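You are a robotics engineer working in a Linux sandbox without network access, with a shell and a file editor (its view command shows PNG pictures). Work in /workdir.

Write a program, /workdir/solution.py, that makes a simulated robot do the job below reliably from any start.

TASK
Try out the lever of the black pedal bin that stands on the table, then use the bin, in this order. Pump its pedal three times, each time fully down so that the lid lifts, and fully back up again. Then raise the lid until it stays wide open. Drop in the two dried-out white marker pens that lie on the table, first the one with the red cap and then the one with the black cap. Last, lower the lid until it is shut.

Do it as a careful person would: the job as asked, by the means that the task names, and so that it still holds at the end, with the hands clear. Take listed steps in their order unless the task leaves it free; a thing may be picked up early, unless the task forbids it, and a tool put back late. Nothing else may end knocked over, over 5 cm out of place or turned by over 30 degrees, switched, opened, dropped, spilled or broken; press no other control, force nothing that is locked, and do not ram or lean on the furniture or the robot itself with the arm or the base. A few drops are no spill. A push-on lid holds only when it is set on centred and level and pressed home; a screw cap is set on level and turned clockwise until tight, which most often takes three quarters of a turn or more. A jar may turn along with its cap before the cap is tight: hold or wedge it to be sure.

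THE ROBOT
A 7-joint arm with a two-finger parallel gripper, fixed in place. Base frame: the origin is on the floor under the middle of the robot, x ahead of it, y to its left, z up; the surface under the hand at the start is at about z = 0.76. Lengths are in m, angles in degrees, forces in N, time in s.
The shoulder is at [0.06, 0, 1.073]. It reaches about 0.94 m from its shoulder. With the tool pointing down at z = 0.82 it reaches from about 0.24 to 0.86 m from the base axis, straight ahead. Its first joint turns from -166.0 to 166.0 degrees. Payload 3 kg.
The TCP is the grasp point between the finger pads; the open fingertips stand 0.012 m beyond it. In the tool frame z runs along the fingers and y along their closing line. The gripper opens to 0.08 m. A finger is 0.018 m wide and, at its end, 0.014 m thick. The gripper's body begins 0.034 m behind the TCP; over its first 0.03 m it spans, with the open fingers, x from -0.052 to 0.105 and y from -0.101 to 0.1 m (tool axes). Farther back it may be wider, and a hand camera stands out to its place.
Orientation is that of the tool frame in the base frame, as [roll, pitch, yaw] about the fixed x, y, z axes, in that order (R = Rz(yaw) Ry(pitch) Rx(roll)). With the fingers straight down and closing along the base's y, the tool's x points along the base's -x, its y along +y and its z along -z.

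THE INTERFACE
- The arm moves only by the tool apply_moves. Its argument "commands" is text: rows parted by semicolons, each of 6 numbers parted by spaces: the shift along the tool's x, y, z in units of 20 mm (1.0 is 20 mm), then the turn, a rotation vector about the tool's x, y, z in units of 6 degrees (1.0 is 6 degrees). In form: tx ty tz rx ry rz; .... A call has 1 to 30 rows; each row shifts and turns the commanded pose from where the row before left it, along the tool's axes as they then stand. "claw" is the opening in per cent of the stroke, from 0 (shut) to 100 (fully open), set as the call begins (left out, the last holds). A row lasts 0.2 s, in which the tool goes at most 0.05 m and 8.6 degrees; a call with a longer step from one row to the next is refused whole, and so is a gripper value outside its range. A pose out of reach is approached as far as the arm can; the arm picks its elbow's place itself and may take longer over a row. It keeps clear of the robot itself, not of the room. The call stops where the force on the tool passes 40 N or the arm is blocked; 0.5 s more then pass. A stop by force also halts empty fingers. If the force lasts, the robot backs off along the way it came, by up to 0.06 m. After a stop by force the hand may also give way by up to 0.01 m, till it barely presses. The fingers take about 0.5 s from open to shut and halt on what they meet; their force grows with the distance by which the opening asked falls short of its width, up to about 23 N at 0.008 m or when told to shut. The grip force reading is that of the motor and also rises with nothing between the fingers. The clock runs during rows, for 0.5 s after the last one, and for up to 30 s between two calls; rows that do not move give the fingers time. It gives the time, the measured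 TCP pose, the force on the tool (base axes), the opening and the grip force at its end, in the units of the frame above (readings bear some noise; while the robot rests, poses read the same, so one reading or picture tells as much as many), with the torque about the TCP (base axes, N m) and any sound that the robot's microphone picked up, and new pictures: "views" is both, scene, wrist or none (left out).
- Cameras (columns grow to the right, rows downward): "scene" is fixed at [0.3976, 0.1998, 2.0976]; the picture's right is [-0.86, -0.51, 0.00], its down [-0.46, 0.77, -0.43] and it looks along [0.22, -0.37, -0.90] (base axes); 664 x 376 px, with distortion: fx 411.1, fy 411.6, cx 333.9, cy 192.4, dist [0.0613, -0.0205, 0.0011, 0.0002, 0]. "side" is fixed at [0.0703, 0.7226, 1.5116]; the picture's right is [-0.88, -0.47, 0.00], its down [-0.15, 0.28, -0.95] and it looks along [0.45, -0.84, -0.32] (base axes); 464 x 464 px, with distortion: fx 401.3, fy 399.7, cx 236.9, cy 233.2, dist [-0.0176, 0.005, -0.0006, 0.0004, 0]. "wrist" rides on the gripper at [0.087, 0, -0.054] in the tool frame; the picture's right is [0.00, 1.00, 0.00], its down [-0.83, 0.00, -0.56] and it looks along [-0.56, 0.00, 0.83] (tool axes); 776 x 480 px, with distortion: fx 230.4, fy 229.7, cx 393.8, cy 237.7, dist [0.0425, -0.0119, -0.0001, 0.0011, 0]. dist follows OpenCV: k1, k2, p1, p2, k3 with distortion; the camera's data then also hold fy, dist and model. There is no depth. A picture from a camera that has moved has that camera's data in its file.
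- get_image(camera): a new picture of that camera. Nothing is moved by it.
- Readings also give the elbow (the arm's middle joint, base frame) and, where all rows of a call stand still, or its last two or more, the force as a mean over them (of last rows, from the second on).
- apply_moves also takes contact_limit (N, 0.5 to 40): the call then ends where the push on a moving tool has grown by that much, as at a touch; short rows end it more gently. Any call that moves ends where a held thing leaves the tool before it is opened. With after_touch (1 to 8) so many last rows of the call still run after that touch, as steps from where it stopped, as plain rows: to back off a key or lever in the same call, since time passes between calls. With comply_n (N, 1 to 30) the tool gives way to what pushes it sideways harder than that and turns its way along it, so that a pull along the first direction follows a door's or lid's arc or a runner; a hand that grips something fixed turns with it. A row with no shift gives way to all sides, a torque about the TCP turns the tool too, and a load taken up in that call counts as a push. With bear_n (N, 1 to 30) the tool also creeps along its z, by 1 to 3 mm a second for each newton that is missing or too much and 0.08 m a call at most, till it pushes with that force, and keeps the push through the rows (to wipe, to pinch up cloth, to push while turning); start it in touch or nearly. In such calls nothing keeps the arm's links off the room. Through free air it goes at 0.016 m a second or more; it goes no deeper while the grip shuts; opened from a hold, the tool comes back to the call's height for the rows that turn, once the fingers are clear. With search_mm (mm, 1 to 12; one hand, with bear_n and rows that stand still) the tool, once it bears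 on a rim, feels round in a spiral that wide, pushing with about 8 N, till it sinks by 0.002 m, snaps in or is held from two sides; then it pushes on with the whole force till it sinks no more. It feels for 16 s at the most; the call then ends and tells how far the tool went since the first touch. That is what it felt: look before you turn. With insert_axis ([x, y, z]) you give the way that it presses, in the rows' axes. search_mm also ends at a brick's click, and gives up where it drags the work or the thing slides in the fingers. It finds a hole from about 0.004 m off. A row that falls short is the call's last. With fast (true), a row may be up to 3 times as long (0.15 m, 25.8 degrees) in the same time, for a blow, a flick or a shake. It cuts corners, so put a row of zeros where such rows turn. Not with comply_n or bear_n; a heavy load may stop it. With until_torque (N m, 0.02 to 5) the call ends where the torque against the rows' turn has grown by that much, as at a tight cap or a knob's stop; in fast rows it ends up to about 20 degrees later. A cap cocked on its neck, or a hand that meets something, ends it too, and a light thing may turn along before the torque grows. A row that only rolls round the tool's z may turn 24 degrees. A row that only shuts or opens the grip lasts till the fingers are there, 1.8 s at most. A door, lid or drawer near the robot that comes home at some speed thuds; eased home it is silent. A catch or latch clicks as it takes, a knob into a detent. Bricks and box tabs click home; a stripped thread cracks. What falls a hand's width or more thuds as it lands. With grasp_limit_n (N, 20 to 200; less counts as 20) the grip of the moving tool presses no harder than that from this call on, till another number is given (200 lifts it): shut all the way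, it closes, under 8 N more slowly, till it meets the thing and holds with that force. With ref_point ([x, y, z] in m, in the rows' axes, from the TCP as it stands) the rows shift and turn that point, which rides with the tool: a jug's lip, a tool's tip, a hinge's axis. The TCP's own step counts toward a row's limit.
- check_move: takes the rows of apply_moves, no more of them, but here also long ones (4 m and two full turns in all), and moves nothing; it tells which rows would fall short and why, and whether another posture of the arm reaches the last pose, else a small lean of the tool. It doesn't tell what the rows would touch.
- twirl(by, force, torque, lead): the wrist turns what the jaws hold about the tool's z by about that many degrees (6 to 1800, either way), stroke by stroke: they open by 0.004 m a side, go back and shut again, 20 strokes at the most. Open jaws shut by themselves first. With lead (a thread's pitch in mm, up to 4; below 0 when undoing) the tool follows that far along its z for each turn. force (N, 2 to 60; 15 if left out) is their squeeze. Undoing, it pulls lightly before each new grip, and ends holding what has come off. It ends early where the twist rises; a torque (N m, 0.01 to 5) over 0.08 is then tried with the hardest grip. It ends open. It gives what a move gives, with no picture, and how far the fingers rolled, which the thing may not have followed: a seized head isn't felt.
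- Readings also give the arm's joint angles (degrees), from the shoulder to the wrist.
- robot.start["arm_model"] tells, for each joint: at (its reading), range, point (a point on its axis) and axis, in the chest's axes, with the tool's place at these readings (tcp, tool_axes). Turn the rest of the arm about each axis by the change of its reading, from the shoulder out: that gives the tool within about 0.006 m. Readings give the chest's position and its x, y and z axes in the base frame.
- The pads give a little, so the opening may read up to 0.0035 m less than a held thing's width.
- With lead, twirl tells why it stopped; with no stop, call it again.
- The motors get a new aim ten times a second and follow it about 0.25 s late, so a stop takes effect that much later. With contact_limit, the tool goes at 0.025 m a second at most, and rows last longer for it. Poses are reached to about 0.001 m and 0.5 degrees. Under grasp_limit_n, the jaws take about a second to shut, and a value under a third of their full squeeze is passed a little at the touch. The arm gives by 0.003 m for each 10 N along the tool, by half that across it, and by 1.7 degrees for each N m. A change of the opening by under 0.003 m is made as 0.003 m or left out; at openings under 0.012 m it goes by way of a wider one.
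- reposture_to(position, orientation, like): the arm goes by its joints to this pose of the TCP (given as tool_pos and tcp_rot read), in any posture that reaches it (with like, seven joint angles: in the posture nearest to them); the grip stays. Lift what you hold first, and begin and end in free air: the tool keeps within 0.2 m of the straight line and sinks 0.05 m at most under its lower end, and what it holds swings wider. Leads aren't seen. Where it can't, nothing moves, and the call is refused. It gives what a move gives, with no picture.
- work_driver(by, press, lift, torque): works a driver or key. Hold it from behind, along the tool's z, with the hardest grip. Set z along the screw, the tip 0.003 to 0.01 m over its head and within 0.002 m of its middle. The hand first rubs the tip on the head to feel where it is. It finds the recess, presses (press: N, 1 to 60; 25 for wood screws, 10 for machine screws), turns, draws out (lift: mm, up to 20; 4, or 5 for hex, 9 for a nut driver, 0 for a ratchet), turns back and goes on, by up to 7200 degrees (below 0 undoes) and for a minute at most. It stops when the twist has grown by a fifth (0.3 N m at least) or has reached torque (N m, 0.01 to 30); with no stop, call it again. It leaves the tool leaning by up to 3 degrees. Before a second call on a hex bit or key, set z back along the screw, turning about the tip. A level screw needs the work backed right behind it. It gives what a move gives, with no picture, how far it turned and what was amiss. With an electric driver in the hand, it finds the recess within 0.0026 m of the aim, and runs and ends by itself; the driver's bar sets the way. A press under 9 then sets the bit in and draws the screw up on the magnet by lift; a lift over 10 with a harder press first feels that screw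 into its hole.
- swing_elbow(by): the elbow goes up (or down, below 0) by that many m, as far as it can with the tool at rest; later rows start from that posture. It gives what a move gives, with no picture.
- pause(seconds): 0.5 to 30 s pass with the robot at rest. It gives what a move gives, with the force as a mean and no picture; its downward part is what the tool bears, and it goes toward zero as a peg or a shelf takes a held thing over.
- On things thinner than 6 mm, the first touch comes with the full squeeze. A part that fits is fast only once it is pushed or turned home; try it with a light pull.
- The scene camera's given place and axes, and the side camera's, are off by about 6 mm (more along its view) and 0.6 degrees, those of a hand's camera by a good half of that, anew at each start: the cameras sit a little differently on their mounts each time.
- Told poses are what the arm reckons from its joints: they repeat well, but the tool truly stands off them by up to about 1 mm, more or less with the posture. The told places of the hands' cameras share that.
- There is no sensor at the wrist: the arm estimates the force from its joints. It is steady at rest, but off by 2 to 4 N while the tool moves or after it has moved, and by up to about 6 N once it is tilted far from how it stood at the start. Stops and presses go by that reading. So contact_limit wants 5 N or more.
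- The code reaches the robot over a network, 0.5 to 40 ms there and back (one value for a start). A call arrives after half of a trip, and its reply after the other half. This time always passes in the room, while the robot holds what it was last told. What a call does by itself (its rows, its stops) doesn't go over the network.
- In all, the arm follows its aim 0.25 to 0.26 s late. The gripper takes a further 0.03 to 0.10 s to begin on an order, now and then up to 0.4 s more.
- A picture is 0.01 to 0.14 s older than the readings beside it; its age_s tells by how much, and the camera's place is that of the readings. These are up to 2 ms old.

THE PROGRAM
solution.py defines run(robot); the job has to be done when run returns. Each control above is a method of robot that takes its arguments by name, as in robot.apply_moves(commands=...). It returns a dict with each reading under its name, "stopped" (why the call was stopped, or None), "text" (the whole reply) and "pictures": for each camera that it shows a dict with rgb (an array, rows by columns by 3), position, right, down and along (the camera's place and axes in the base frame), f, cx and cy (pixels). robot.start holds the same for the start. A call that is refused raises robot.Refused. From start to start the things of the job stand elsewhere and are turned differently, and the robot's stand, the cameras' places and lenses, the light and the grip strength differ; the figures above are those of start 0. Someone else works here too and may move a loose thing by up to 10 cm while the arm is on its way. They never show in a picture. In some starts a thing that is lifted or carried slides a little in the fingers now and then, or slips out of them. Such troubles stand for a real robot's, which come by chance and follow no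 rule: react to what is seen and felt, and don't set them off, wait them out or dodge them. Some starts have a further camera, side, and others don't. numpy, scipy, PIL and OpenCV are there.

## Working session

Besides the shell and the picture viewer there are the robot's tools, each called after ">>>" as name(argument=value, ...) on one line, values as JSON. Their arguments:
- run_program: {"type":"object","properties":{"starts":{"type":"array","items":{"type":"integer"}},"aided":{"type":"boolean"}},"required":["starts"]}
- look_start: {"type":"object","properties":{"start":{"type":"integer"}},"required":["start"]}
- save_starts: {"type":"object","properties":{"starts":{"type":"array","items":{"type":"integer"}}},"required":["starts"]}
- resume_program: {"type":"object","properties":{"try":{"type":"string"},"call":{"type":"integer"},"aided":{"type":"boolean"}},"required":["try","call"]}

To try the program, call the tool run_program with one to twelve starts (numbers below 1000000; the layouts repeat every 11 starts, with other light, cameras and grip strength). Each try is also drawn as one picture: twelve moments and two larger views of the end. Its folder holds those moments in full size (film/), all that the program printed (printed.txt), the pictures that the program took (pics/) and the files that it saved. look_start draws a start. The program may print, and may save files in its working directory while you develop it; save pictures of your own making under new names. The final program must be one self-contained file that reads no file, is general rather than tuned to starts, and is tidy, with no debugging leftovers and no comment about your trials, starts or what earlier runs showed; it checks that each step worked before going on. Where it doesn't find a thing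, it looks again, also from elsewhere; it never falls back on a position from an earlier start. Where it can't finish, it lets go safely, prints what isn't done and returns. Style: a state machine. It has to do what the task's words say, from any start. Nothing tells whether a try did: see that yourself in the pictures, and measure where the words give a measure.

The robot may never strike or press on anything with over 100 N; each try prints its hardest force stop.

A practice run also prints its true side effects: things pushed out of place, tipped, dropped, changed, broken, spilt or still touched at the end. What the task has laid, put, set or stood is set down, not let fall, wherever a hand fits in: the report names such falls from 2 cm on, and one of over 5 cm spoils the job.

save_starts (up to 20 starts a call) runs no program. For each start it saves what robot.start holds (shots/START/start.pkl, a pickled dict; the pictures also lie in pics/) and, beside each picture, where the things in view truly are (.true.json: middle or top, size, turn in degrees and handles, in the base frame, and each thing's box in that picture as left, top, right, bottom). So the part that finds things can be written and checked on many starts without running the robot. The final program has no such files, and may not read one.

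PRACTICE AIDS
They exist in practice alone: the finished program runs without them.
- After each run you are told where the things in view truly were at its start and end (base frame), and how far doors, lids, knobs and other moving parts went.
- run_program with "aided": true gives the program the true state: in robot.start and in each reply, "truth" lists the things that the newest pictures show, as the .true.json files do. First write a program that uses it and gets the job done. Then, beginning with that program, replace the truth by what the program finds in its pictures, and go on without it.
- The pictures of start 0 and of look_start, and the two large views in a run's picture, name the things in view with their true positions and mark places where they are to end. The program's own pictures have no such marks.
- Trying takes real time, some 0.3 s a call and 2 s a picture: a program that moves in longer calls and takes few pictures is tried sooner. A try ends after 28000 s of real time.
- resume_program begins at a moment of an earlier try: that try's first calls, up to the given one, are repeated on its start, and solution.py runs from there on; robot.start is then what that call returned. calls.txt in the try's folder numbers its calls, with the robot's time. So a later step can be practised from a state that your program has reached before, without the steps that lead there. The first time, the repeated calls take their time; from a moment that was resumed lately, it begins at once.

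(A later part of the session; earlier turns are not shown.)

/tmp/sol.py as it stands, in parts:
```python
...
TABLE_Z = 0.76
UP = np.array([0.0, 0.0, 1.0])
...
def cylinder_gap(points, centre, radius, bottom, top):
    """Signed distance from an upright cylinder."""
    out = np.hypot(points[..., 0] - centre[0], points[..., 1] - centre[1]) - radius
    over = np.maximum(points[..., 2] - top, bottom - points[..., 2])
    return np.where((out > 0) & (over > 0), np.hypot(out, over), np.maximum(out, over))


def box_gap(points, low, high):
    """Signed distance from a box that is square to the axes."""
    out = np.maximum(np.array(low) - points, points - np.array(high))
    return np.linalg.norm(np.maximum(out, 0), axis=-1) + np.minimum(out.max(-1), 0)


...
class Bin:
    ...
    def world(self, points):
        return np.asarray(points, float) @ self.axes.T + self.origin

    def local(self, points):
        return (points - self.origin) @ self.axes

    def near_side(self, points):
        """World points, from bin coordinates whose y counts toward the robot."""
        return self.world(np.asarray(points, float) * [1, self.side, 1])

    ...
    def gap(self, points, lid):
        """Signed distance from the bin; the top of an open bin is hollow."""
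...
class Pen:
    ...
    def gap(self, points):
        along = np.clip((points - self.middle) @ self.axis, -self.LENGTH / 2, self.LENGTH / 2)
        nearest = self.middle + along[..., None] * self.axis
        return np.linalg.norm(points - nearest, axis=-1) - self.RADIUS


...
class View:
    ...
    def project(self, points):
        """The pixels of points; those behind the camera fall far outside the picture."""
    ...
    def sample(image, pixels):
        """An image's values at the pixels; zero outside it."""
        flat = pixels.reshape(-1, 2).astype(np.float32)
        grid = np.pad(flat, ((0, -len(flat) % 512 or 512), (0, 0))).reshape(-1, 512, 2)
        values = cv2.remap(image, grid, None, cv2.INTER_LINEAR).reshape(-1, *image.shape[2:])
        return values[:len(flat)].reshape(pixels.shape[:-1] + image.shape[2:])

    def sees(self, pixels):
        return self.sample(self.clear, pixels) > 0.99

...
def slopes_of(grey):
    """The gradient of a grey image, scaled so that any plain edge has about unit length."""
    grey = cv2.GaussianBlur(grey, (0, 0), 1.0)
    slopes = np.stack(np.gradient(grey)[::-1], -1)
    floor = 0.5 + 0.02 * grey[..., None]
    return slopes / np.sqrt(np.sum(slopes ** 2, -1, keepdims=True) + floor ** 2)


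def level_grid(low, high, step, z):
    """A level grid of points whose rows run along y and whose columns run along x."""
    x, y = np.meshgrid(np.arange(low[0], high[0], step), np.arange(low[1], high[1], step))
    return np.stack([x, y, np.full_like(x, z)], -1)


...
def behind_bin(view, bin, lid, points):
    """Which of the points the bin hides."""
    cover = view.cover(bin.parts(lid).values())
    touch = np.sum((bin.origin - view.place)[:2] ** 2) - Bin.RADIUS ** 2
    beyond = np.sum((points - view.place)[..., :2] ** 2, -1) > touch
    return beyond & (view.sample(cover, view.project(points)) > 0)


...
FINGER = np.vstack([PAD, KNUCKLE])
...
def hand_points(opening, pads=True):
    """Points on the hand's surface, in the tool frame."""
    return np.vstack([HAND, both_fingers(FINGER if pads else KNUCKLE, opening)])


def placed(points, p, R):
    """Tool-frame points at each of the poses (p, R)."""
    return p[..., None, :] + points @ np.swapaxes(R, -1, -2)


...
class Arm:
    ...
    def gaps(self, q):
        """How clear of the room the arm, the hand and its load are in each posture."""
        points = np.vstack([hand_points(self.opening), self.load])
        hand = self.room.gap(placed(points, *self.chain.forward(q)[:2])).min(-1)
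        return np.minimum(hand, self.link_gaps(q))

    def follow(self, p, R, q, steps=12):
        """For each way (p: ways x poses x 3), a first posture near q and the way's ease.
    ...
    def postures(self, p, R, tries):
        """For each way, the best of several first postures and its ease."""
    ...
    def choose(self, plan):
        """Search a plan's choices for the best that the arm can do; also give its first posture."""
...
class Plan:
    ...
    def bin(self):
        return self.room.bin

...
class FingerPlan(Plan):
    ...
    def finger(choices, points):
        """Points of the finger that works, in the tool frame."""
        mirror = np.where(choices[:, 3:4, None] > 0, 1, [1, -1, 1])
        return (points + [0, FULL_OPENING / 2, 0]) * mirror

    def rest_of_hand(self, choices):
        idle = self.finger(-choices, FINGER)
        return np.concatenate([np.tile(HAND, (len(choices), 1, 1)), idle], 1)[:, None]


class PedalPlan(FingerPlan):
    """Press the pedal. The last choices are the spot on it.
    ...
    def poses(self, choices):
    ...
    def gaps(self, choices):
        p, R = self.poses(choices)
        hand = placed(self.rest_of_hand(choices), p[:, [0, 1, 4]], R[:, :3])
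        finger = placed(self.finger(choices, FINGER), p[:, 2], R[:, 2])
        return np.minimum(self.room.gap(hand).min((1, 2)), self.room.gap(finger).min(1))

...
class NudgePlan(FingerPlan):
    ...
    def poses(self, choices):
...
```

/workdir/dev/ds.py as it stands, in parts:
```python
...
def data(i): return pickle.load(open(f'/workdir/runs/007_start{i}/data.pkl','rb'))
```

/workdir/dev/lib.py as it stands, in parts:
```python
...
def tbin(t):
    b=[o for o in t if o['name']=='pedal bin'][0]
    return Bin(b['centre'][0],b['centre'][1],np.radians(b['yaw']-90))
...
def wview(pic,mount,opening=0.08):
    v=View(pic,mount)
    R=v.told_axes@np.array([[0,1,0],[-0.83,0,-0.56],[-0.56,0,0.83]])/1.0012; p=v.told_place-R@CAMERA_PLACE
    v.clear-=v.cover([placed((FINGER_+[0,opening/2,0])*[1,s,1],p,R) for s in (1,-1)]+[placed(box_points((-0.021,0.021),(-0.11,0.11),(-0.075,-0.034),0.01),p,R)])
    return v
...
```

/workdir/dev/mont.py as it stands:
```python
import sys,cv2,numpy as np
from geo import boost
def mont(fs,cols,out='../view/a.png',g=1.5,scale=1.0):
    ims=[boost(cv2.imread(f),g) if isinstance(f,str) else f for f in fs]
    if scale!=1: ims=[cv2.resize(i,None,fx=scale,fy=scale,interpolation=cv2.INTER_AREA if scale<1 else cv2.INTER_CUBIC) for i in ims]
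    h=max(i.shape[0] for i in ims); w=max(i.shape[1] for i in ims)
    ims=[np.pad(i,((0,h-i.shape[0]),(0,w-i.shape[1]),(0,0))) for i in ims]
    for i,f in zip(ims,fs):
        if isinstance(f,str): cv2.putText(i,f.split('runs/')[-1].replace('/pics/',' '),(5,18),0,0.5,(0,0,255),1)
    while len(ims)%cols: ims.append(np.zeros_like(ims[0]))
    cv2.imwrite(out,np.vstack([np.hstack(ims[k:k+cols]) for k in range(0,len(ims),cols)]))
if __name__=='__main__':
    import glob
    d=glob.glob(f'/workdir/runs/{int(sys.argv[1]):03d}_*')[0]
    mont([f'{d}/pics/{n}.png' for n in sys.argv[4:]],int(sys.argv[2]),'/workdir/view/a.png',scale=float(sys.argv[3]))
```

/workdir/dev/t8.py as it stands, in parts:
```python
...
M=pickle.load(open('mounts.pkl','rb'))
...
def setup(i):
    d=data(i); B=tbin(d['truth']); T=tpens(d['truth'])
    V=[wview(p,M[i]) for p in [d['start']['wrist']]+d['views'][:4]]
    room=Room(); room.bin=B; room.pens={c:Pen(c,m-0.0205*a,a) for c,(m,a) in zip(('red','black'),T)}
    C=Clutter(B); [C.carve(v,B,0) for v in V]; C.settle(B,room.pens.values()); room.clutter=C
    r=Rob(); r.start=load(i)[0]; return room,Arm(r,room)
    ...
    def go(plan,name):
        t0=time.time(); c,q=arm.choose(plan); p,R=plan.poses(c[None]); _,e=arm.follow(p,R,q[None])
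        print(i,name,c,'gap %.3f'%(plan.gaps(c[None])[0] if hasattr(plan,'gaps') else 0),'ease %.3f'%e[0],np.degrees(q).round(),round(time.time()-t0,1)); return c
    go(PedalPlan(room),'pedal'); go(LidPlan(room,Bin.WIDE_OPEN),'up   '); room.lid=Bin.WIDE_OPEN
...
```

```bash
cd /workdir; grep -v " pen " runs/022_start48/dbg.txt | cut -c1-230; echo; grep -B2 -A1 -i "contact\|touch\|stopped" runs/022_start48/moves.txt | cut -c1-260 | head -40; echo; for r in 015_start37 011_start26 009_start4; do grep -E "pedal|confirm" runs/$r/dbg.txt | head -2; done; grep -o "spare tub middle[^;]*" runs/*/printed.txt | head
```

```text
0 SURVEY
21 bin [0.5710 -0.5622 0.7817] 0.0000 [0.3470 0.3910 0.4179 0.7189 0.4247]
21 PUMP
21 pedal [0.2886 0.1561 0.5363 0.3648 0.1623 0.0380] [-0.0056] [-15.5 19.8 -14 102 -16.7 55.6 85]
36 confirm [-0.2699 -1.54 6.12] 0.6114
37 STOP stopped in row 2: the force on the tool changed by as much as was asked; the commanded pose now lies on the row's line, as far along as the tool got p [ 0.6069 -0.4104  0.9571] f [0.5 3.6 1.2]
40 TROUBLE the hand met something over the pedal
40 SURVEY
70 bin [0.5723 -0.5669 0.7633] 0.0000 [0.5861 0.4217 0.4488 0.6560 0.4375]
70 PUMP
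70 pedal [0.3226 0.1956 0.5665 0.2297 0.1581 0.0377] [-0.0073] [-21.6 20.1 -7.4 102 -22.7 55.3 87.9]
90 confirm [0.0202 -1.69 4.18] 0.6461
91 STOP stopped in row 3: the force on the tool changed by as much as was asked; the commanded pose now lies on the row's line, as far along as the tool got p [ 0.6083 -0.419   0.9544] f [2.9 2.5 0.4]
95 TROUBLE the hand met something over the pedal
95 SURVEY
123 bin [0.5731 -0.5710 0.7456] 0.0000 [0.5658 0.4127 0.4618 0.6561 0.4236]
123 PUMP
123 pedal [0.0733 0.2389 2.92 -0.9642 0.1541 0.0352] [-0.0101] [-37.1 20.7 8.72 104 -16.1 44.8 -49]
144 confirm [-0.9783 1.7 -3.26] 0.3686
146 STOP stopped in row 2: the force on the tool changed by as much as was asked; the commanded pose now lies on the row's line, as far along as the tool got p [ 0.6343 -0.4068  0.944 ] f [1.7 2.7 1.6]
149 TROUBLE the hand met something over the pedal
149 SURVEY
176 bin [0.5729 -0.5753 0.7444] 0.0000 [0.5568 0.4376 0.4601 0.6525 0.4437]
176 PUMP
176 pedal [0.3287 0.2361 0.6477 0.6739 0.1613 0.0380] [-0.0071] [-26.2 21.1 -2.73 101 -26.4 54.3 86.3]
198 confirm [-0.0514 -1.94 7.56] 0.6254
199 STOP stopped in row 3: the force on the tool changed by as much as was asked; the commanded pose now lies on the row's line, as far along as the tool got p [ 0.6139 -0.4304  0.9537] f [ 1.7  1.  -0.3]
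203 TROUBLE the hand met something over the pedal
203 SURVEY
230 bin [0.5717 -0.5777 0.7488] 0.0000 [0.5541 0.4311 0.4418 0.6178 0.4352]
230 PUMP
230 pedal [0.0711 0.2201 2.91 -0.5562 0.1572 0.0360] [-0.0077] [-37.7 21.3 9.08 103 -15.2 46.3 -49.6]
252 confirm [-0.9527 2.31 -4.89] 0.3630
253 STOP stopped in row 3: the force on the tool changed by as much as was asked; the commanded pose now lies on the row's line, as far along as the tool got p [ 0.6348 -0.4115  0.9417] f [ 0.2  2.8 -1. ]
257 TROUBLE the hand met something over the pedal
257 SURVEY
284 bin [0.5717 -0.5788 0.7506] 0.0000 [0.5632 0.4243 0.4083 0.6463 0.4356]
284 PUMP
284 pedal [0.3158 0.2415 0.6564 0.4273 0.1654 0.0380] [-0.0052] [-26.3 20.9 -2.95 101 -25.8 53.1 85.2]
305 confirm [-0.1497 -1.45 7.83] 0.6253
306 STOP stopped in row 2: the force on the tool changed by as much as was asked; the commanded pose now lies on the row's line, as far along as the tool got p [ 0.6125 -0.432   0.9574] f [ 2.2 -0.4  3.4]
309 TROUBLE the hand met something over the pedal
309 GIVE_UP

35.0 p [ 0.6071 -0.4104  0.958 ] miss [0.9 1.4 0. ] f [0.3 3.5 1.5] tq [-0.21, 0.0, 0.13] w 0.0802 q [-22  28 -13  99 -16  49  81]  
35.7 p [ 0.607  -0.4102  0.9581] miss [-0.1  0.2  0.1] f [1.1 4.3 1.4] tq [-0.27, 0.1, 0.05] w 0.0802 q [-22  28 -13  99 -16  49  81]  
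36.8 p [ 0.6069 -0.4104  0.9571] miss [  1.9   2.7 129.1] f [0.5 3.6 1.2] tq [-0.27, 0.14, -0.21] w 0.0802 q [-22  28 -13  99 -16  48  81] stopped in row 2: the force on the tool changed by as much as was asked; the commanded pose now lies on the row's line, a
38.0 p [ 0.605  -0.4116  0.8894] miss [0.  1.5 1.4] f [0.4 7.1 6.6] tq [-0.49, 0.03, 0.0] w 0.0802 q [-22  34 -14 100 -16  42  83]  
--
89.3 p [ 0.6085 -0.4186  0.959 ] miss [1.3 2.6 1.1] f [1.  6.9 4. ] tq [-0.7, 0.16, 0.13] w 0.0802 q [-25  29 -10  99 -22  48  84]  
90.0 p [ 0.6084 -0.4188  0.9588] miss [1.2 2.4 0.9] f [2.1 5.9 3. ] tq [-0.59, 0.23, 0.17] w 0.0802 q [-25  29 -10  99 -22  48  84]  
91.2 p [ 0.6083 -0.419   0.9544] miss [  1.7   3.7 126.5] f [2.9 2.5 0.4] tq [-0.16, 0.25, -0.16] w 0.0802 q [-24  29 -10  99 -22  47  84] stopped in row 3: the force on the tool changed by as much as was asked; the commanded pose now lies on the row's line, a
92.4 p [ 0.6083 -0.4208  0.8914] miss [1.7 1.9 3.5] f [3.9 5.9 4.8] tq [-0.59, 0.3, 0.17] w 0.0802 q [-24  35 -11 100 -22  41  86]  
--
143.8 p [ 0.6339 -0.4062  0.9461] miss [0.  2.6 1.2] f [2.8 5.8 4. ] tq [-0.53, 0.44, -0.31] w 0.0802 q [-40  29   6 100 -17  40 -52]  
144.5 p [ 0.6339 -0.4063  0.946 ] miss [ 0.  -0.1 -0.1] f [2.9 6.3 4.4] tq [-0.58, 0.47, -0.31] w 0.0802 q [-40  29   6 100 -17  40 -52]  
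145.5 p [ 0.6343 -0.4068  0.944 ] miss [  0.9   0.5 129.1] f [1.7 2.7 1.6] tq [-0.23, 0.15, -0.1] w 0.0802 q [-40  29   6 100 -17  40 -52] stopped in row 2: the force on the tool changed by as much as was asked; the commanded pose now lies on the row's line, a
146.7 p [ 0.6335 -0.4073  0.875 ] miss [0.1 0.  0.1] f [3.  2.3 2. ] tq [-0.31, 0.42, -0.16] w 0.0802 q [-40  36   5 101 -18  32 -52]  
--
197.3 p [ 0.6132 -0.4297  0.9598] miss [1.  2.2 1.7] f [2.7 7.4 3.5] tq [-0.5, 0.27, -0.3] w 0.0802 q [-28  29  -6  98 -26  47  84]  
198.0 p [ 0.6132 -0.4299  0.9597] miss [ 0.  -0.2 -0.1] f [2.3 5.4 4.3] tq [-0.43, 0.22, -0.23] w 0.0802 q [-28  29  -7  98 -27  47  84]  
199.3 p [ 0.6139 -0.4304  0.9537] miss [  2.9   3.1 125.6] f [ 1.7  1.  -0.3] tq [-0.09, 0.0, -0.24] w 0.0802 q [-28  30  -7  98 -27  46  84] stopped in row 3: the force on the tool changed by as much as was asked; the commanded pose now lies on the row's line
200.4 p [ 0.6126 -0.4304  0.8899] miss [1.6 3.1 1.8] f [5.6 6.1 4.8] tq [-0.43, 0.42, -0.09] w 0.0802 q [-28  36  -8  98 -27  40  86]  
--
251.2 p [ 0.6347 -0.4119  0.9458] miss [0.6 0.6 0.1] f [1.2 0.8 3.1] tq [-0.12, 0.25, -0.14] w 0.0802 q [-41  30   7  98 -16  41 -53]  
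251.9 p [ 0.6347 -0.4119  0.9458] miss [0. 0. 0.] f [1.4 1.8 4. ] tq [-0.21, 0.25, -0.21] w 0.0802 q [-41  30   7  98 -16  41 -53]  
253.0 p [ 0.6348 -0.4115  0.9417] miss [  0.9  -1.  126. ] f [ 0.2  2.8 -1. ] tq [-0.29, 0.03, -0.09] w 0.0802 q [-41  30   7  98 -16  41 -53] stopped in row 3: the force on the tool changed by as much as was asked; the commanded pose now lies on the row's lin
254.3 p [ 0.6339 -0.4113  0.8762] miss [-0.  -0.8  0.5] f [ 0.6 -2.1  0.6] tq [0.1, 0.0, 0.03] w 0.0802 q [-40  36   6 100 -17  34 -52]  
--
304.3 p [ 0.6129 -0.4321  0.9583] miss [0.  0.9 0.7] f [1.  3.  2.5] tq [-0.22, 0.15, -0.09] w 0.0802 q [-29  29  -7  98 -25  46  81]  
305.0 p [ 0.6126 -0.4323  0.9581] miss [-0.3 -0.2 -0.2] f [1.1 1.5 2.1] tq [-0.1, 0.15, -0.02] w 0.0802 q [-29  29  -7  98 -25  46  82]  
306.1 p [ 0.6125 -0.432   0.9574] miss [  0.9   2.1 129.8] f [ 2.2 -0.4  3.4] tq [0.07, 0.12, -0.24] w 0.0802 q [-29  29  -7  98 -25  46  81] stopped in row 2: the force on the tool changed by as much as was asked; the commanded pose now lies on the row's line
307.2 p [ 0.6119 -0.4333  0.8883] miss [0.3 0.8 0.7] f [2.6 2.3 5.2] tq [-0.1, 0.22, -0.06] w 0.0802 q [-28  36  -9  99 -26  39  85]  

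22 pedal [0.3156 0.1681 0.5203 0.9424 0.1606 0.0380] [-0.0041] [-37.1 19.2 10.6 103 -28.2 58 93.1]
37 confirm [0.2456 0.1011 3.17] 0.5026
21 pedal [0.2926 0.1489 0.5053 0.1599 0.0380 0.6860] [-0.0060] [-25.3 18.9 -2.75 103 -21.2 56.9 89.5]
38 confirm [-0.3044 0.0885 1.81] 0.5843
22 pedal [0.2942 0.1604 0.5099 0.1610 0.0380 0.8891] [-0.0048] [-22.8 18.4 -5.66 104 -20.7 55.6 88.9]
37 confirm [0.1564 0.3177 1.88] 0.6209
```

```bash
cd /workdir/dev; cat ds.py | head -40; cat opt2.py | head -60; python3 - <<'E'
from lib import *
np.set_printoptions(precision=3,suppress=True,linewidth=200)
for i in range(11):
    d=data(i); B=tbin(d['truth'])
    print(i,B.pose,B.side,[(o['name'],B.local(np.array(o['centre'])),o.get('size')) for o in d['truth'] if o['name'] in('spare tub','concrete weight')], len(d['views']))
E
```

```text
import pickle,numpy as np,cv2
from geo import *
from mont import mont
def data(i): return pickle.load(open(f'/workdir/runs/007_start{i}/data.pkl','rb'))
from kin import *; from geo import *; from base import truthbin
H=np.array([-0.125,0,0.349])
def lidpose(th,phi,cs,back=0,pitch=0):
    L=turn([0,-np.radians(th),0]); f=np.radians(phi); pt=np.radians(pitch)
    z=-np.array([np.cos(f)*np.cos(pt),np.sin(f)*np.cos(pt),np.sin(pt)]); x=cs*np.array([np.sin(f),-np.cos(f),0])
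    return H+L@(np.array([0.27,0.024,0.002])-back*z),L@frame(z,x)
if __name__=='__main__':
  rng=np.random.default_rng(0)
  for i in (1,7,8):
    s,t=load(i); s['truth']=t; c,B=truthbin(s); K=Chain(s)
    for cs in (-1,1):
      for phi in (40,50,60,70):
        N=60; q=rng.uniform(K.low,K.high,(N,7)); q[:,0]=np.arctan2(c[1],c[0])+rng.normal(0,0.5,N); q[:,2]=rng.normal(0,0.6,N); q[:,1]=rng.uniform(-0.5,0.8,N); q[:,3]=1.6
        Q=[];E=[];G=[]
        for th in np.linspace(0,94,13):
            p,R=lidpose(th,phi,cs); q,e=K.solve(B@p+c,B@R,q,80 if th==0 else 20); Q.append(q);E.append(e)
            P=p+HAND@R.T; Lm=turn([0,-np.radians(th),0]); Pl=(P-H)@Lm
            gh=min(cyl(P,(0,0),0.126,0.35).min(),np.maximum(cyl(Pl,(0.125,0),0.126,0.035),-Pl[:,2]).min())
            S,r=K.spheres(q); S=(S-c)@B; G.append(np.minimum(gh,(cyl(S,(0,0),0.126,0.385)-r).min(1)))
        Q=np.array(Q);E=np.array(E).max(0);G=np.array(G).min(0)
        m=np.degrees(np.minimum(Q-K.low,K.high-Q).min((0,2))); step=np.degrees(np.abs(np.diff(Q,axis=0)).max((0,2)))
        sc=np.where(E<0.002,np.minimum(m,20)-step,-99); j=sc.argmax()
        print(i,cs,phi,'ok',(E<0.002).sum(),'margin %.0f step %.0f gap %.3f'%(m[j],step[j],G[j]),np.degrees(Q[0,j]).round(),np.degrees(Q[-1,j]).round())
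0 [ 0.754 -0.05   1.571] 1.0 [] 6
1 [ 0.8   -0.002 -4.712] 1.0 [] 6
2 [ 0.562 -0.57   0.785] 1.0 [] 6
3 [ 0.562 -0.561  0.785] 1.0 [] 6
4 [ 0.571 -0.56   0.785] 1.0 [] 6
5 [ 0.744 -0.05  -4.712] 1.0 [] 6
6 [ 0.524 -0.595  0.785] 1.0 [] 6
7 [ 0.542 -0.612  0.785] 1.0 [] 6
8 [ 0.472 -0.543  0.785] 1.0 [] 6
9 [ 0.8   -0.007  1.571] 1.0 [] 6
10 [ 0.496 -0.567  0.785] 1.0 [] 6
```

```bash
cd /workdir/runs/022_start48; ls pics | grep png | head -12; python3 - <<'E'
import cv2,numpy as np
n=['014','018','024']
ims=[cv2.imread(f'pics/{k}_wrist.png') for k in n]+[cv2.imread('pics/010_wrist.png')]
ims=[(255*(im/255)**0.6).astype(np.uint8) for im in ims]
cv2.imwrite('/workdir/view/a.png',np.vstack([np.hstack(ims[:2]),np.hstack(ims[2:])]))
E
```

```text
000_scene.png
000_side.png
000_wrist.png
002_wrist.png
003_scene.png
006_wrist.png
010_wrist.png
014_wrist.png
018_wrist.png
019_scene.png
024_wrist.png
034_wrist.png
```

View /workdir/view/a.png

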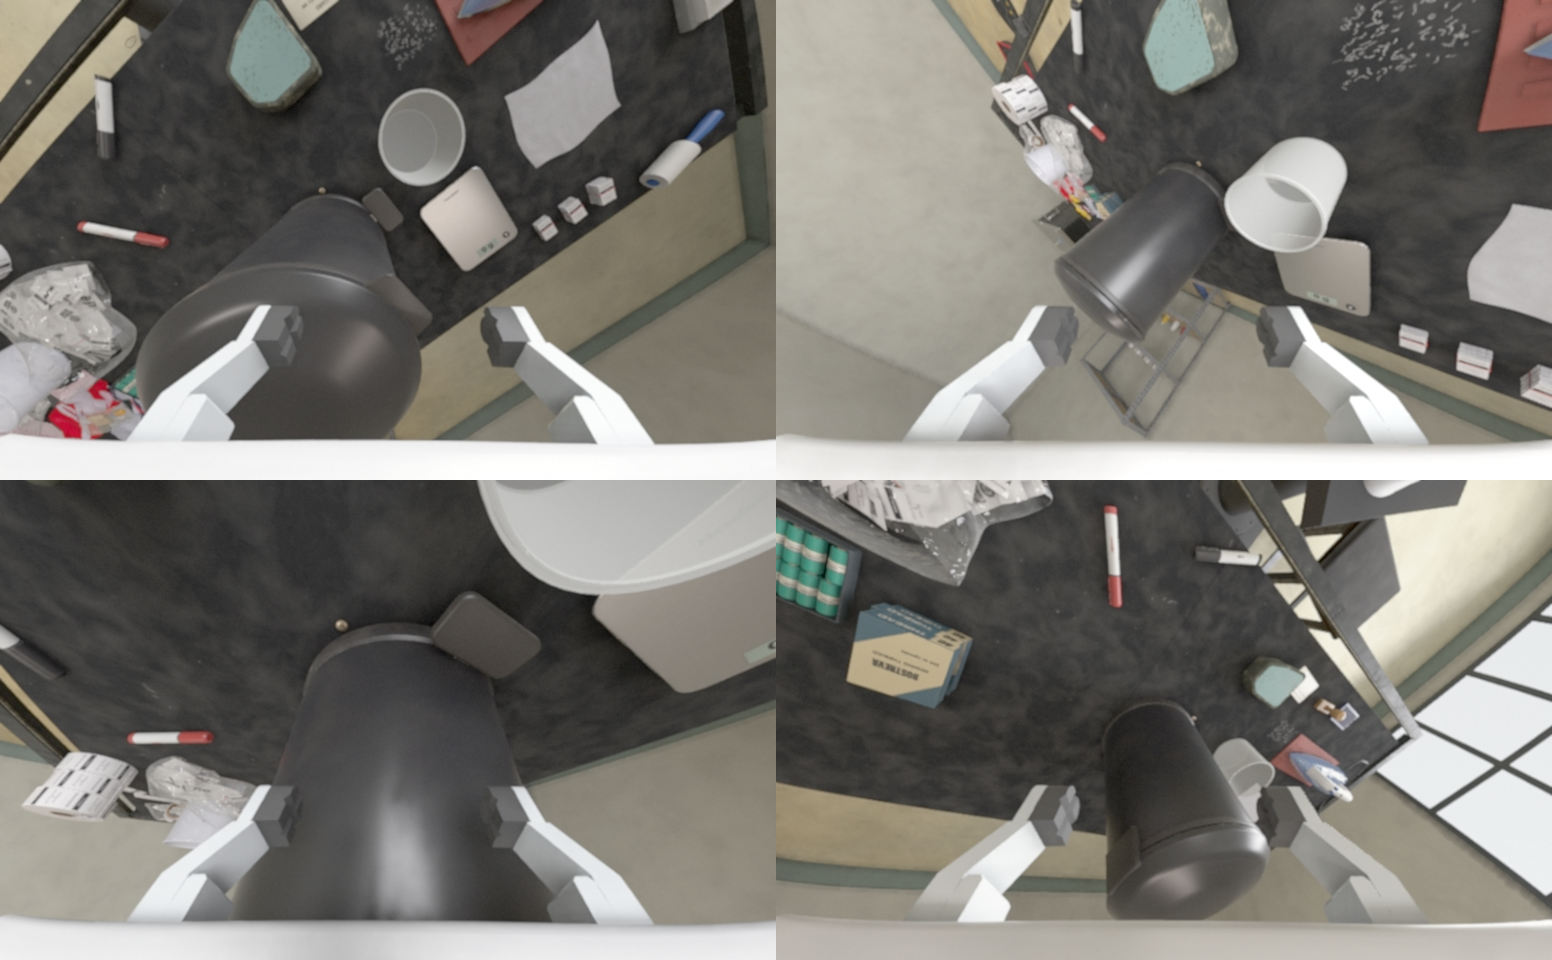

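```bash
cd /workdir/dev; cat > t27.py <<'E'
from t8 import *
tiles=[]
for i in (1,2,4,9):
    d=data(i); room,arm=setup(i); B=room.bin; C=room.clutter
    V=[wview(p,M[i]) for p in d['views'][:4]]
    st=0.001; g=B.world(level_grid((0.05,-0.15),(0.45,0.3),st,0.118))
    v=V[2]
    im=np.clip(255*(v.sample(v.rgb,v.project(g))/255)**0.7,0,255).astype(np.uint8)[...,::-1].copy()
    grey=cv2.cvtColor(im,cv2.COLOR_BGR2GRAY)
    c=cv2.HoughCircles(cv2.GaussianBlur(grey,(0,0),1.5),cv2.HOUGH_GRADIENT,1,100,param1=60,param2=15,minRadius=62,maxRadius=85)[0,0]
    print(i,'rim',0.05+c[0]*st,-0.15+c[1]*st,c[2]*st)
    for z,col in ((0.06,(255,0,0)),(0.11,(0,255,0)),(0.13,(0,255,255)),(0.15,(0,0,255))):
        m=(C.gap(B.world(level_grid((0.05,-0.15),(0.45,0.3),st,z)))<0).astype(np.uint8)
        cv2.drawContours(im,cv2.findContours(m,cv2.RETR_LIST,cv2.CHAIN_APPROX_NONE)[0],-1,col,1)
    px=lambda x,y:(int((x-0.05)/st),int((y+0.15)/st))
    cv2.circle(im,px(0,0),125,(255,255,255),1); cv2.rectangle(im,px(0.128,-0.046),px(0.175,0.046),(255,255,255),1)
    cv2.putText(im,str(i),(5,20),0,0.7,(255,255,0),2); tiles.append(im)
cv2.imwrite('/workdir/view/a.png',np.hstack(tiles))
E
python3 t27.py
```

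```text
1 rim 0.2935 0.0705 0.0679
2 rim 0.2955 0.06750001 0.073400006
4 rim 0.28250003 0.0695 0.074
9 rim 0.29650003 0.0715 0.067600004
```

View /workdir/view/a.png

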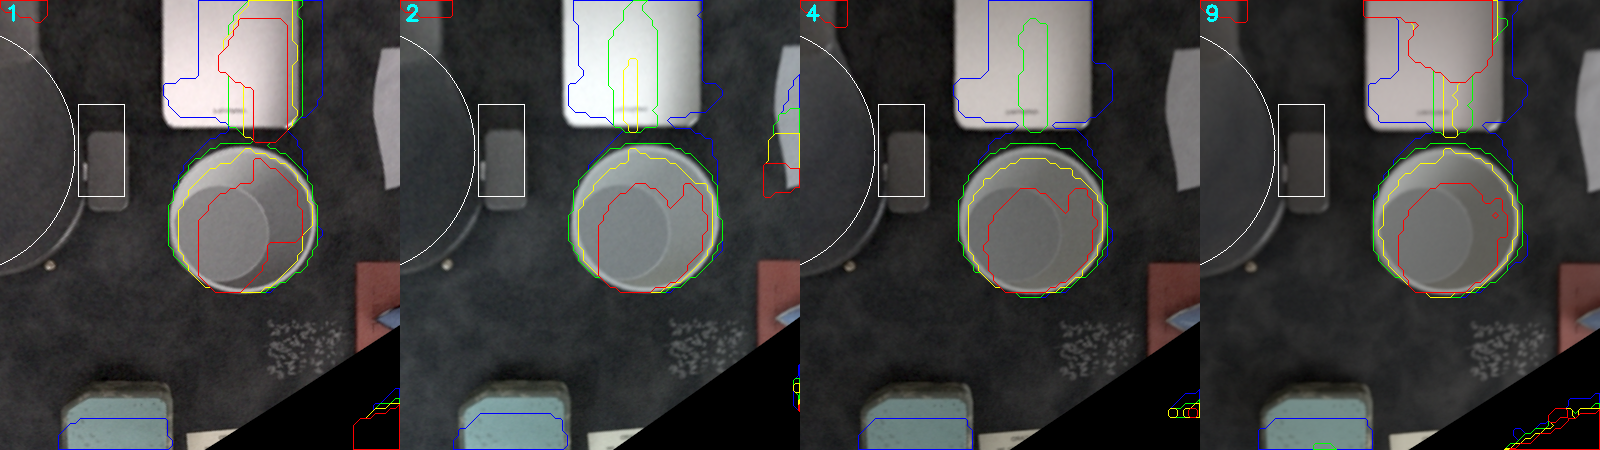

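```bash
cd /workdir/dev; cat > t28.py <<'E'
from t8 import *
class TrueClutter:
    def __init__(s,B,c): s.B,s.c=B,c
    def gap(s,P):
        L=s.B.local(P)
        return np.minimum.reduce([cylinder_gap(L,s.c,0.075,-1,0.119),box_gap(L,(0.21,-0.25,-1),(0.37,-0.03,0.02)),box_gap(L,(0.11,0.26,-1),(0.23,0.4,0.055))])
RIM={1:(0.2935,0.07),2:(0.2955,0.0675),4:(0.2825,0.0695),9:(0.2965,0.0715)}
def report(room,arm,pl,c,q,true,tag):
    p,R=pl.poses(c[None]); pts=placed(hand_points(0.08),p[0],R[0]); rest=placed(pl.rest_of_hand(c[None])[0,0],p[0],R[0])
    print(tag,c,'plan %.4f'%pl.gaps(c[None])[0],'bin',room.bin.gap(rest,0).min(1)*1000,'tub %.1f'%(true.gap(pts).min()*1000),np.degrees(q).round(),'ease %.3f'%arm.follow(p,R,q[None])[1][0],flush=True)
if __name__=='__main__':
  for i in map(int,sys.argv[1:]):
    room,arm=setup(i); B=room.bin; seen=room.clutter; true=TrueClutter(B,RIM[i])
    for name,clut in (('seen',seen),('true',true)):
        room.clutter=clut
        for ly in ((-0.7,0.7),(0.6,1.35),(-1.3,-0.5)):
            pl=PedalPlan(room); pl.LIMITS=list(pl.LIMITS); pl.LIMITS[1]=ly; pl.LIMITS[0]=(-0.2,0.9)
            try: c,q=arm.choose(pl); report(room,arm,pl,c,q,true,'%d %s'%(i,name))
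            except Trouble: print(i,name,ly,'-')
E
(timeout 550 python3 t28.py 4 2 > /tmp/a.txt 2>&1 &  timeout 550 python3 t28.py 1 9 > /tmp/b.txt 2>&1; wait); cat /tmp/a.txt /tmp/b.txt
```

```text
4 seen [0.299 0.158 0.514 1.    0.161 0.038] plan -0.0055 bin [57.711 -5.088 -5.088 -5.088 -5.088] tub -2.0 [-30.  19.   2. 103. -24.  57.  91.] ease -0.001
4 seen [0.388 1.057 2.794 0.173 0.15  0.038] plan -0.0105 bin [ 22.993 -10.191 -10.191 -10.191 -10.191] tub -4.8 [ -23.   16.   -8.  111. -100.   31.   30.] ease -0.002
4 seen (-1.3, -0.5) -
4 true [0.406 0.173 0.517 0.901 0.155 0.037] plan -0.0028 bin [58.763 -2.813 -2.813 -2.813 -2.813] tub -2.5 [-24.  20.  -3. 102. -28.  60.  93.] ease -0.001
4 true [0.363 1.058 2.822 0.848 0.157 0.038] plan -0.0101 bin [30.244 -9.961 -9.961 -9.961 -9.961] tub -9.8 [-10.  18. -22. 110. -98.  26.  30.] ease -0.002
4 true (-1.3, -0.5) -
2 seen [ 0.06   0.183  2.89  -0.534  0.162  0.037] plan -0.0040 bin [26.465 -4.03  -4.03  -4.03  -4.03 ] tub 2.4 [-27.  18.  -2. 106.  -7.  46. -55.] ease -0.001
2 seen [0.383 1.025 2.793 0.399 0.158 0.038] plan -0.0086 bin [29.302 -8.614 -8.614 -8.614 -8.614] tub 0.9 [ -57.   18.   30.  111. -103.   38.   25.] ease -0.002
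2 seen (-1.3, -0.5) -
2 true [0.451 0.249 0.515 0.565 0.157 0.03 ] plan 0.0013 bin [59.744  1.351  1.351  1.351  1.351] tub 1.3 [-12.  20. -17. 104. -29.  54.  95.] ease -0.002
2 true [ 0.513  0.623 -0.32  -0.807  0.155  0.016] plan -0.0068 bin [27.591 -6.591 -6.591 -6.591 -6.591] tub -6.8 [ -32.   27.    5.   94.  -59.   47. -197.] ease -0.002
2 true (-1.3, -0.5) -
1 seen [ 0.109  0.177  2.902 -0.743  0.159  0.038] plan -0.0045 bin [28.576 -4.454 -4.454 -4.454 -4.454] tub -0.2 [ 20.  18.   0. 106. -13.  49. -48.] ease -0.001
1 seen [0.371 1.039 2.813 0.919 0.158 0.038] plan -0.0092 bin [31.158 -9.169 -9.169 -9.169 -9.169] tub -1.7 [ 20.  16.  -0. 112. -96.  35.  27.] ease -0.001
1 seen (-1.3, -0.5) -
1 true [0.438 0.206 0.519 0.84  0.158 0.035] plan 0.0012 bin [60.794  1.659  1.659  1.659  1.659] tub 1.2 [ 35.  20. -14. 103. -27.  59.  96.] ease -0.002
1 true [ 0.518  0.63  -0.463 -0.604  0.156  0.025] plan -0.0076 bin [26.165 -7.563 -7.563 -7.563 -7.563] tub -7.4 [  17.   24.    6.   97.  -60.   51. -185.] ease -0.002
1 true (-1.3, -0.5) -
9 seen [0.346 0.169 0.519 0.293 0.165 0.038] plan 0.0020 bin [61.501  2.002  2.002  2.002  2.002] tub 0.6 [ 27.  18.  -6. 103. -24.  59.  94.] ease -0.002
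9 seen [0.398 1.021 2.77  0.811 0.154 0.038] plan -0.0086 bin [24.752 -8.556 -8.556 -8.556 -8.556] tub 3.9 [ 19.  15.  -0. 112. -95.  35.  27.] ease -0.002
9 seen (-1.3, -0.5) -
9 true [0.421 0.215 0.505 0.519 0.158 0.038] plan 0.0033 bin [64.552  3.335  3.335  3.335  3.335] tub 3.3 [ 22.  18.  -0. 105. -32.  59. 100.] ease -0.002
9 true [0.418 0.953 2.737 0.691 0.161 0.038] plan -0.0054 bin [29.881 -5.082 -5.376 -5.376 -5.376] tub -5.0 [ 29.  17. -10. 110. -85.  35.  21.] ease -0.002
9 true (-1.3, -0.5) -
```

```bash
cd /workdir/dev; cat > t29.py <<'E'
from t28 import *
def body_gap(B,P):
    L=B.local(P); return np.minimum(cylinder_gap(L,(0,0),0.125,-1,0.39),box_gap(L,(0.11,-0.038,0.35),(0.147,0.038,0.356)))
def pedal_gap(B,P): return box_gap(B.local(P),(0.12,-0.045,0.015),(0.175,0.045,0.043))
class P2(PedalPlan):
    SAMPLES=12000; ROUNDS=40
    def parts(s,choices):
        p,R=s.poses(choices); B=s.bin
        hand=placed(s.rest_of_hand(choices),p[:,[1,4]],R[:,:2]); finger=placed(s.finger(choices,FINGER),p[:,2],R[:,2])
        touch=placed(s.rest_of_hand(choices)[:,0],p[:,3]-0.01*UP,R[:,0])
        return np.stack([np.minimum(body_gap(B,hand).min((1,2)),body_gap(B,finger).min(1)),s.room.clutter.gap(hand).min((1,2)),(hand[...,2]-TABLE_Z).min((1,2)),pedal_gap(B,touch).min(1)+0.005],1)
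    def gaps(s,c): return s.parts(c).min(1)
if __name__=='__main__':
  for i in map(int,sys.argv[1:]):
    room,arm=setup(i); B=room.bin; seen=room.clutter; true=TrueClutter(B,RIM[i]); room.clutter=true
    for ly,yy in (((0,0.45),(-0.04,0)),((0.45,0.8),(-0.04,0)),((0.8,1.4),(-0.04,0.04)),((-0.3,0.8),(0,0.04))):
        pl=P2(room); pl.LIMITS=list(pl.LIMITS); pl.LIMITS[1]=ly; pl.LIMITS[0]=(-0.2,1.1); pl.LIMITS[5]=yy
        try:
            c,q=arm.choose(pl); p,R=pl.poses(c[None]); print(i,c,pl.parts(c[None])[0]*1000,np.degrees(q).round(),'ease %.3f'%arm.follow(p,R,q[None])[1][0],flush=True)
        except Trouble: print(i,ly,'-')
E
(timeout 550 python3 t29.py 4 2 > /tmp/a.txt 2>&1 &  timeout 550 python3 t29.py 1 9 > /tmp/b.txt 2>&1; wait); cat /tmp/a.txt /tmp/b.txt
```

```text
4 [ 0.22   0.251  0.221 -0.395  0.167 -0.017] [11.823 11.871 32.1   35.866] [  1.  63. -62.  54.  39.  71.  80.] ease -0.009
4 [ 0.463  0.652 -0.269 -0.897  0.16   0.   ] [ -4.33  -13.968  10.101  21.207] [ -29.   29.    2.   90.  -56.   45. -201.] ease -0.002
4 [0.392 1.018 2.78  0.365 0.153 0.04 ] [-8.264 -8.195 -8.278 40.641] [-27.  16.  -2. 111. -96.  32.  26.] ease -0.002
4 [ 0.311  0.178  0.159 -0.645  0.163  0.   ] [ 7.323  7.56  25.614 40.614] [-19.  50. -16.  54.  -8.  73. 100.] ease -0.008
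2 [ 0.233  0.269  0.221 -0.847  0.167 -0.024] [15.071 15.06  33.475 34.664] [-11.  52. -33.  56.  10.  65.  89.] ease -0.011
2 [ 0.437  0.698 -0.27  -0.46   0.162  0.   ] [-5.187 -5.453  8.308 19.783] [ -21.   28.  -10.   94.  -53.   37. -200.] ease -0.003
2 [0.447 0.931 2.74  0.059 0.158 0.04 ] [-4.781 -4.962 -4.955 40.93 ] [-30.  17.   1. 110. -87.  35.  18.] ease -0.002
2 [0.392 0.167 0.486 0.661 0.16  0.04 ] [ 3.105  3.074 17.298 44.859] [-29.  19.   2. 103. -29.  59.  95.] ease -0.002
1 [ 0.245  0.229  0.229 -1.     0.167 -0.021] [16.078 16.391 29.412 37.053] [ 43.  58. -48.  52.  23.  72.  87.] ease -0.009
1 [ 0.513  0.625 -0.262 -0.153  0.152  0.   ] [-7.005 -7.106  9.915 19.718] [  20.   29.    1.   89.  -56.   50. -201.] ease -0.002
1 [ 0.275  0.8   -0.398 -0.77   0.164  0.013] [-6.01  -6.089  7.303 29.166] [  50.   27.  -37.  103.  -42.   20. -190.] ease -0.003
1 [ 0.322  0.085  0.105 -0.579  0.167  0.011] [ 7.834  8.108 18.687 42.297] [ 38.  56. -37.  50.  11.  81.  98.] ease -0.003
9 [ 0.287  0.173  0.199 -1.     0.167 -0.01 ] [14.451 14.552 24.414 39.87 ] [ 36.  54. -31.  51.   6.  74.  94.] ease -0.007
9 [ 0.524  0.618 -0.175 -0.097  0.15  -0.001] [-2.578 -3.206 10.648 16.94 ] [ -10.   37.   42.   87.  -77.   65. -201.] ease -0.005
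9 [ 0.276  0.8   -0.415 -0.533  0.165  0.015] [-5.126 -5.083  7.186 30.955] [  51.   27.  -39.  104.  -41.   20. -189.] ease -0.003
9 [0.431 0.187 0.51  0.289 0.158 0.04 ] [ 3.547  3.605 18.277 43.25 ] [ 23.  18.  -1. 103. -31.  61.  99.] ease -0.002
```

```bash
cd /workdir/dev; cat > t30.py <<'E'
from t29 import *
CH={4:[0.22,0.251,0.221,-0.395,0.167,-0.017],2:[0.233,0.269,0.221,-0.847,0.167,-0.024],1:[0.245,0.229,0.229,-1,0.167,-0.021],9:[0.287,0.173,0.199,-1,0.167,-0.01]}
for i,c in CH.items():
    room,arm=setup(i); B=room.bin; c=np.array(c); pl=P2(room); p,R=pl.poses(c[None])
    P=placed(hand_points(0.08),p[0,4],R[0,0]); g=room.clutter.gap(P); t=TrueClutter(B,RIM[i]).gap(P)
    print(i,'seen parts',pl.parts(c[None])[0]*1000,'old gaps',PedalPlan(room).gaps(c[None]))
    for k in np.argsort(g)[:6]: print('   ',hand_points(0.08)[k],B.local(P[k]),'seen %.3f true %.3f'%(g[k],t[k]))
    q,e=arm.postures(p,R,60); print('   q',np.degrees(q[0]).round(),e)
E
python3 t30.py
```

```text
4 seen parts [ 12.221 -29.181  32.146  35.863] old gaps [-0.029]
    [ 0.099  0.013 -0.048] [ 0.281 -0.049  0.06 ] seen -0.029 true 0.040
    [ 0.091  0.013 -0.084] [ 0.282 -0.042  0.096] seen -0.019 true 0.036
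    [ 0.113  0.013 -0.069] [ 0.299 -0.041  0.076] seen -0.018 true 0.037
    [ 0.077  0.013 -0.063] [ 0.264 -0.05   0.08 ] seen -0.014 true 0.046
    [ 0.099 -0.013 -0.048] [ 0.275 -0.024  0.055] seen -0.010 true 0.019
    [ 0.08   0.    -0.075] [ 0.266 -0.034  0.088] seen -0.009 true 0.030
   q [-22.  49. -11.  56.  -8.  66.  96.] [-inf]
2 seen parts [ 15.142 -36.593  33.453  34.673] old gaps [-0.037]
    [ 0.099  0.013 -0.048] [ 0.282 -0.055  0.059] seen -0.037 true 0.039
    [ 0.091  0.013 -0.084] [ 0.283 -0.047  0.094] seen -0.025 true 0.041
    [ 0.113  0.013 -0.069] [ 0.3   -0.047  0.075] seen -0.025 true 0.040
    [ 0.077  0.013 -0.063] [ 0.265 -0.055  0.079] seen -0.019 true 0.052
    [ 0.08   0.    -0.075] [ 0.267 -0.039  0.087] seen -0.015 true 0.036
    [ 0.099 -0.013 -0.048] [ 0.276 -0.031  0.054] seen -0.012 true 0.025
   q [-48.  54.  38.  53. -50.  74. 109.] [-inf]
1 seen parts [ 16.076 -30.869  29.443  37.041] old gaps [-0.031]
    [ 0.113  0.013 -0.069] [ 0.301 -0.047  0.072] seen -0.031 true 0.042
    [ 0.099  0.013 -0.048] [ 0.282 -0.054  0.056] seen -0.029 true 0.036
    [ 0.091  0.013 -0.084] [ 0.284 -0.048  0.092] seen -0.016 true 0.043
    [ 0.077  0.013 -0.063] [ 0.266 -0.055  0.076] seen -0.011 true 0.053
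    [ 0.113 -0.013 -0.069] [ 0.294 -0.022  0.068] seen -0.010 true 0.017
    [ 0.08   0.    -0.075] [ 0.268 -0.039  0.085] seen -0.009 true 0.037
   q [ 11.  51.  18.  51. -33.  74. 106.] [-inf]
9 seen parts [ 14.535 -30.223  24.41   39.854] old gaps [-0.03]
    [ 0.113  0.013 -0.069] [ 0.301 -0.044  0.066] seen -0.030 true 0.040
    [ 0.099  0.013 -0.048] [ 0.282 -0.049  0.051] seen -0.026 true 0.031
    [ 0.021  0.103 -0.054] [ 0.231 -0.149  0.09 ] seen -0.019 true 0.070
    [ 0.091  0.013 -0.084] [ 0.285 -0.045  0.086] seen -0.017 true 0.042
    [ 0.113 -0.013 -0.069] [ 0.296 -0.018  0.063] seen -0.016 true 0.015
    [ 0.021  0.103 -0.075] [ 0.236 -0.146  0.11 ] seen -0.016 true 0.090
   q [  3.  56.  37.  49. -49.  83. 111.] [-inf]
```

```bash
cd /workdir/dev; cat > t31.py <<'E'
from t8 import *
def evidence(V,B,lo=(0.1,-0.3),hi=(0.5,0.42),st=0.0025):
    out=[]
    levels=np.arange(0,0.16,0.005)
    for z in levels:
        g=B.near_side(level_grid(lo,hi,st,z)); S=[]
        for v in V:
            px=v.project(g); seen=ndimage.binary_erosion(v.sees(px)&~behind_bin(v,B,0,g),iterations=3)
            S.append(slopes_of(v.sample(v.grey,px))*seen[...,None])
        pairs=np.sort([ndimage.gaussian_filter(np.sum(S[0]*s,-1),1.5) for s in S[1:]],0)
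        out.append(pairs[-2])
    return levels,np.array(out)
if __name__=='__main__':
  tiles=[]
  for i in (1,2,4,9):
    d=data(i); room,arm=setup(i); B=room.bin; C=room.clutter
    V=[wview(p,M[i]) for p in d['views'][:4]]; V=[V[2],V[0],V[1],V[3]]
    t0=time.time(); levels,E=evidence(V,B); print(time.time()-t0)
    g=B.near_side(level_grid((0.1,-0.3),(0.5,0.42),0.0025,0))
    hull=np.array([C.gap(g+z*UP)<0.006 for z in levels])
    row=[]
    for th in (0.35,0.5):
        ok=(E>th)&hull; H=np.where(ok.any(0),levels[len(levels)-1-ok[::-1].argmax(0)],-1)
        im=cv2.applyColorMap(np.uint8(np.clip(H/0.16,0,1)*255),cv2.COLORMAP_JET); im[H<0]=0; im[(H<0)&hull[0]]=60
        row.append(cv2.resize(im,None,fx=2,fy=2,interpolation=0))
    tiles.append(np.vstack(row))
  cv2.imwrite('/workdir/view/a.png',np.hstack(tiles))
E
python3 t31.py
```

```text
1.3960075378417969
1.4342894554138184
1.6091086864471436
1.6187152862548828
```

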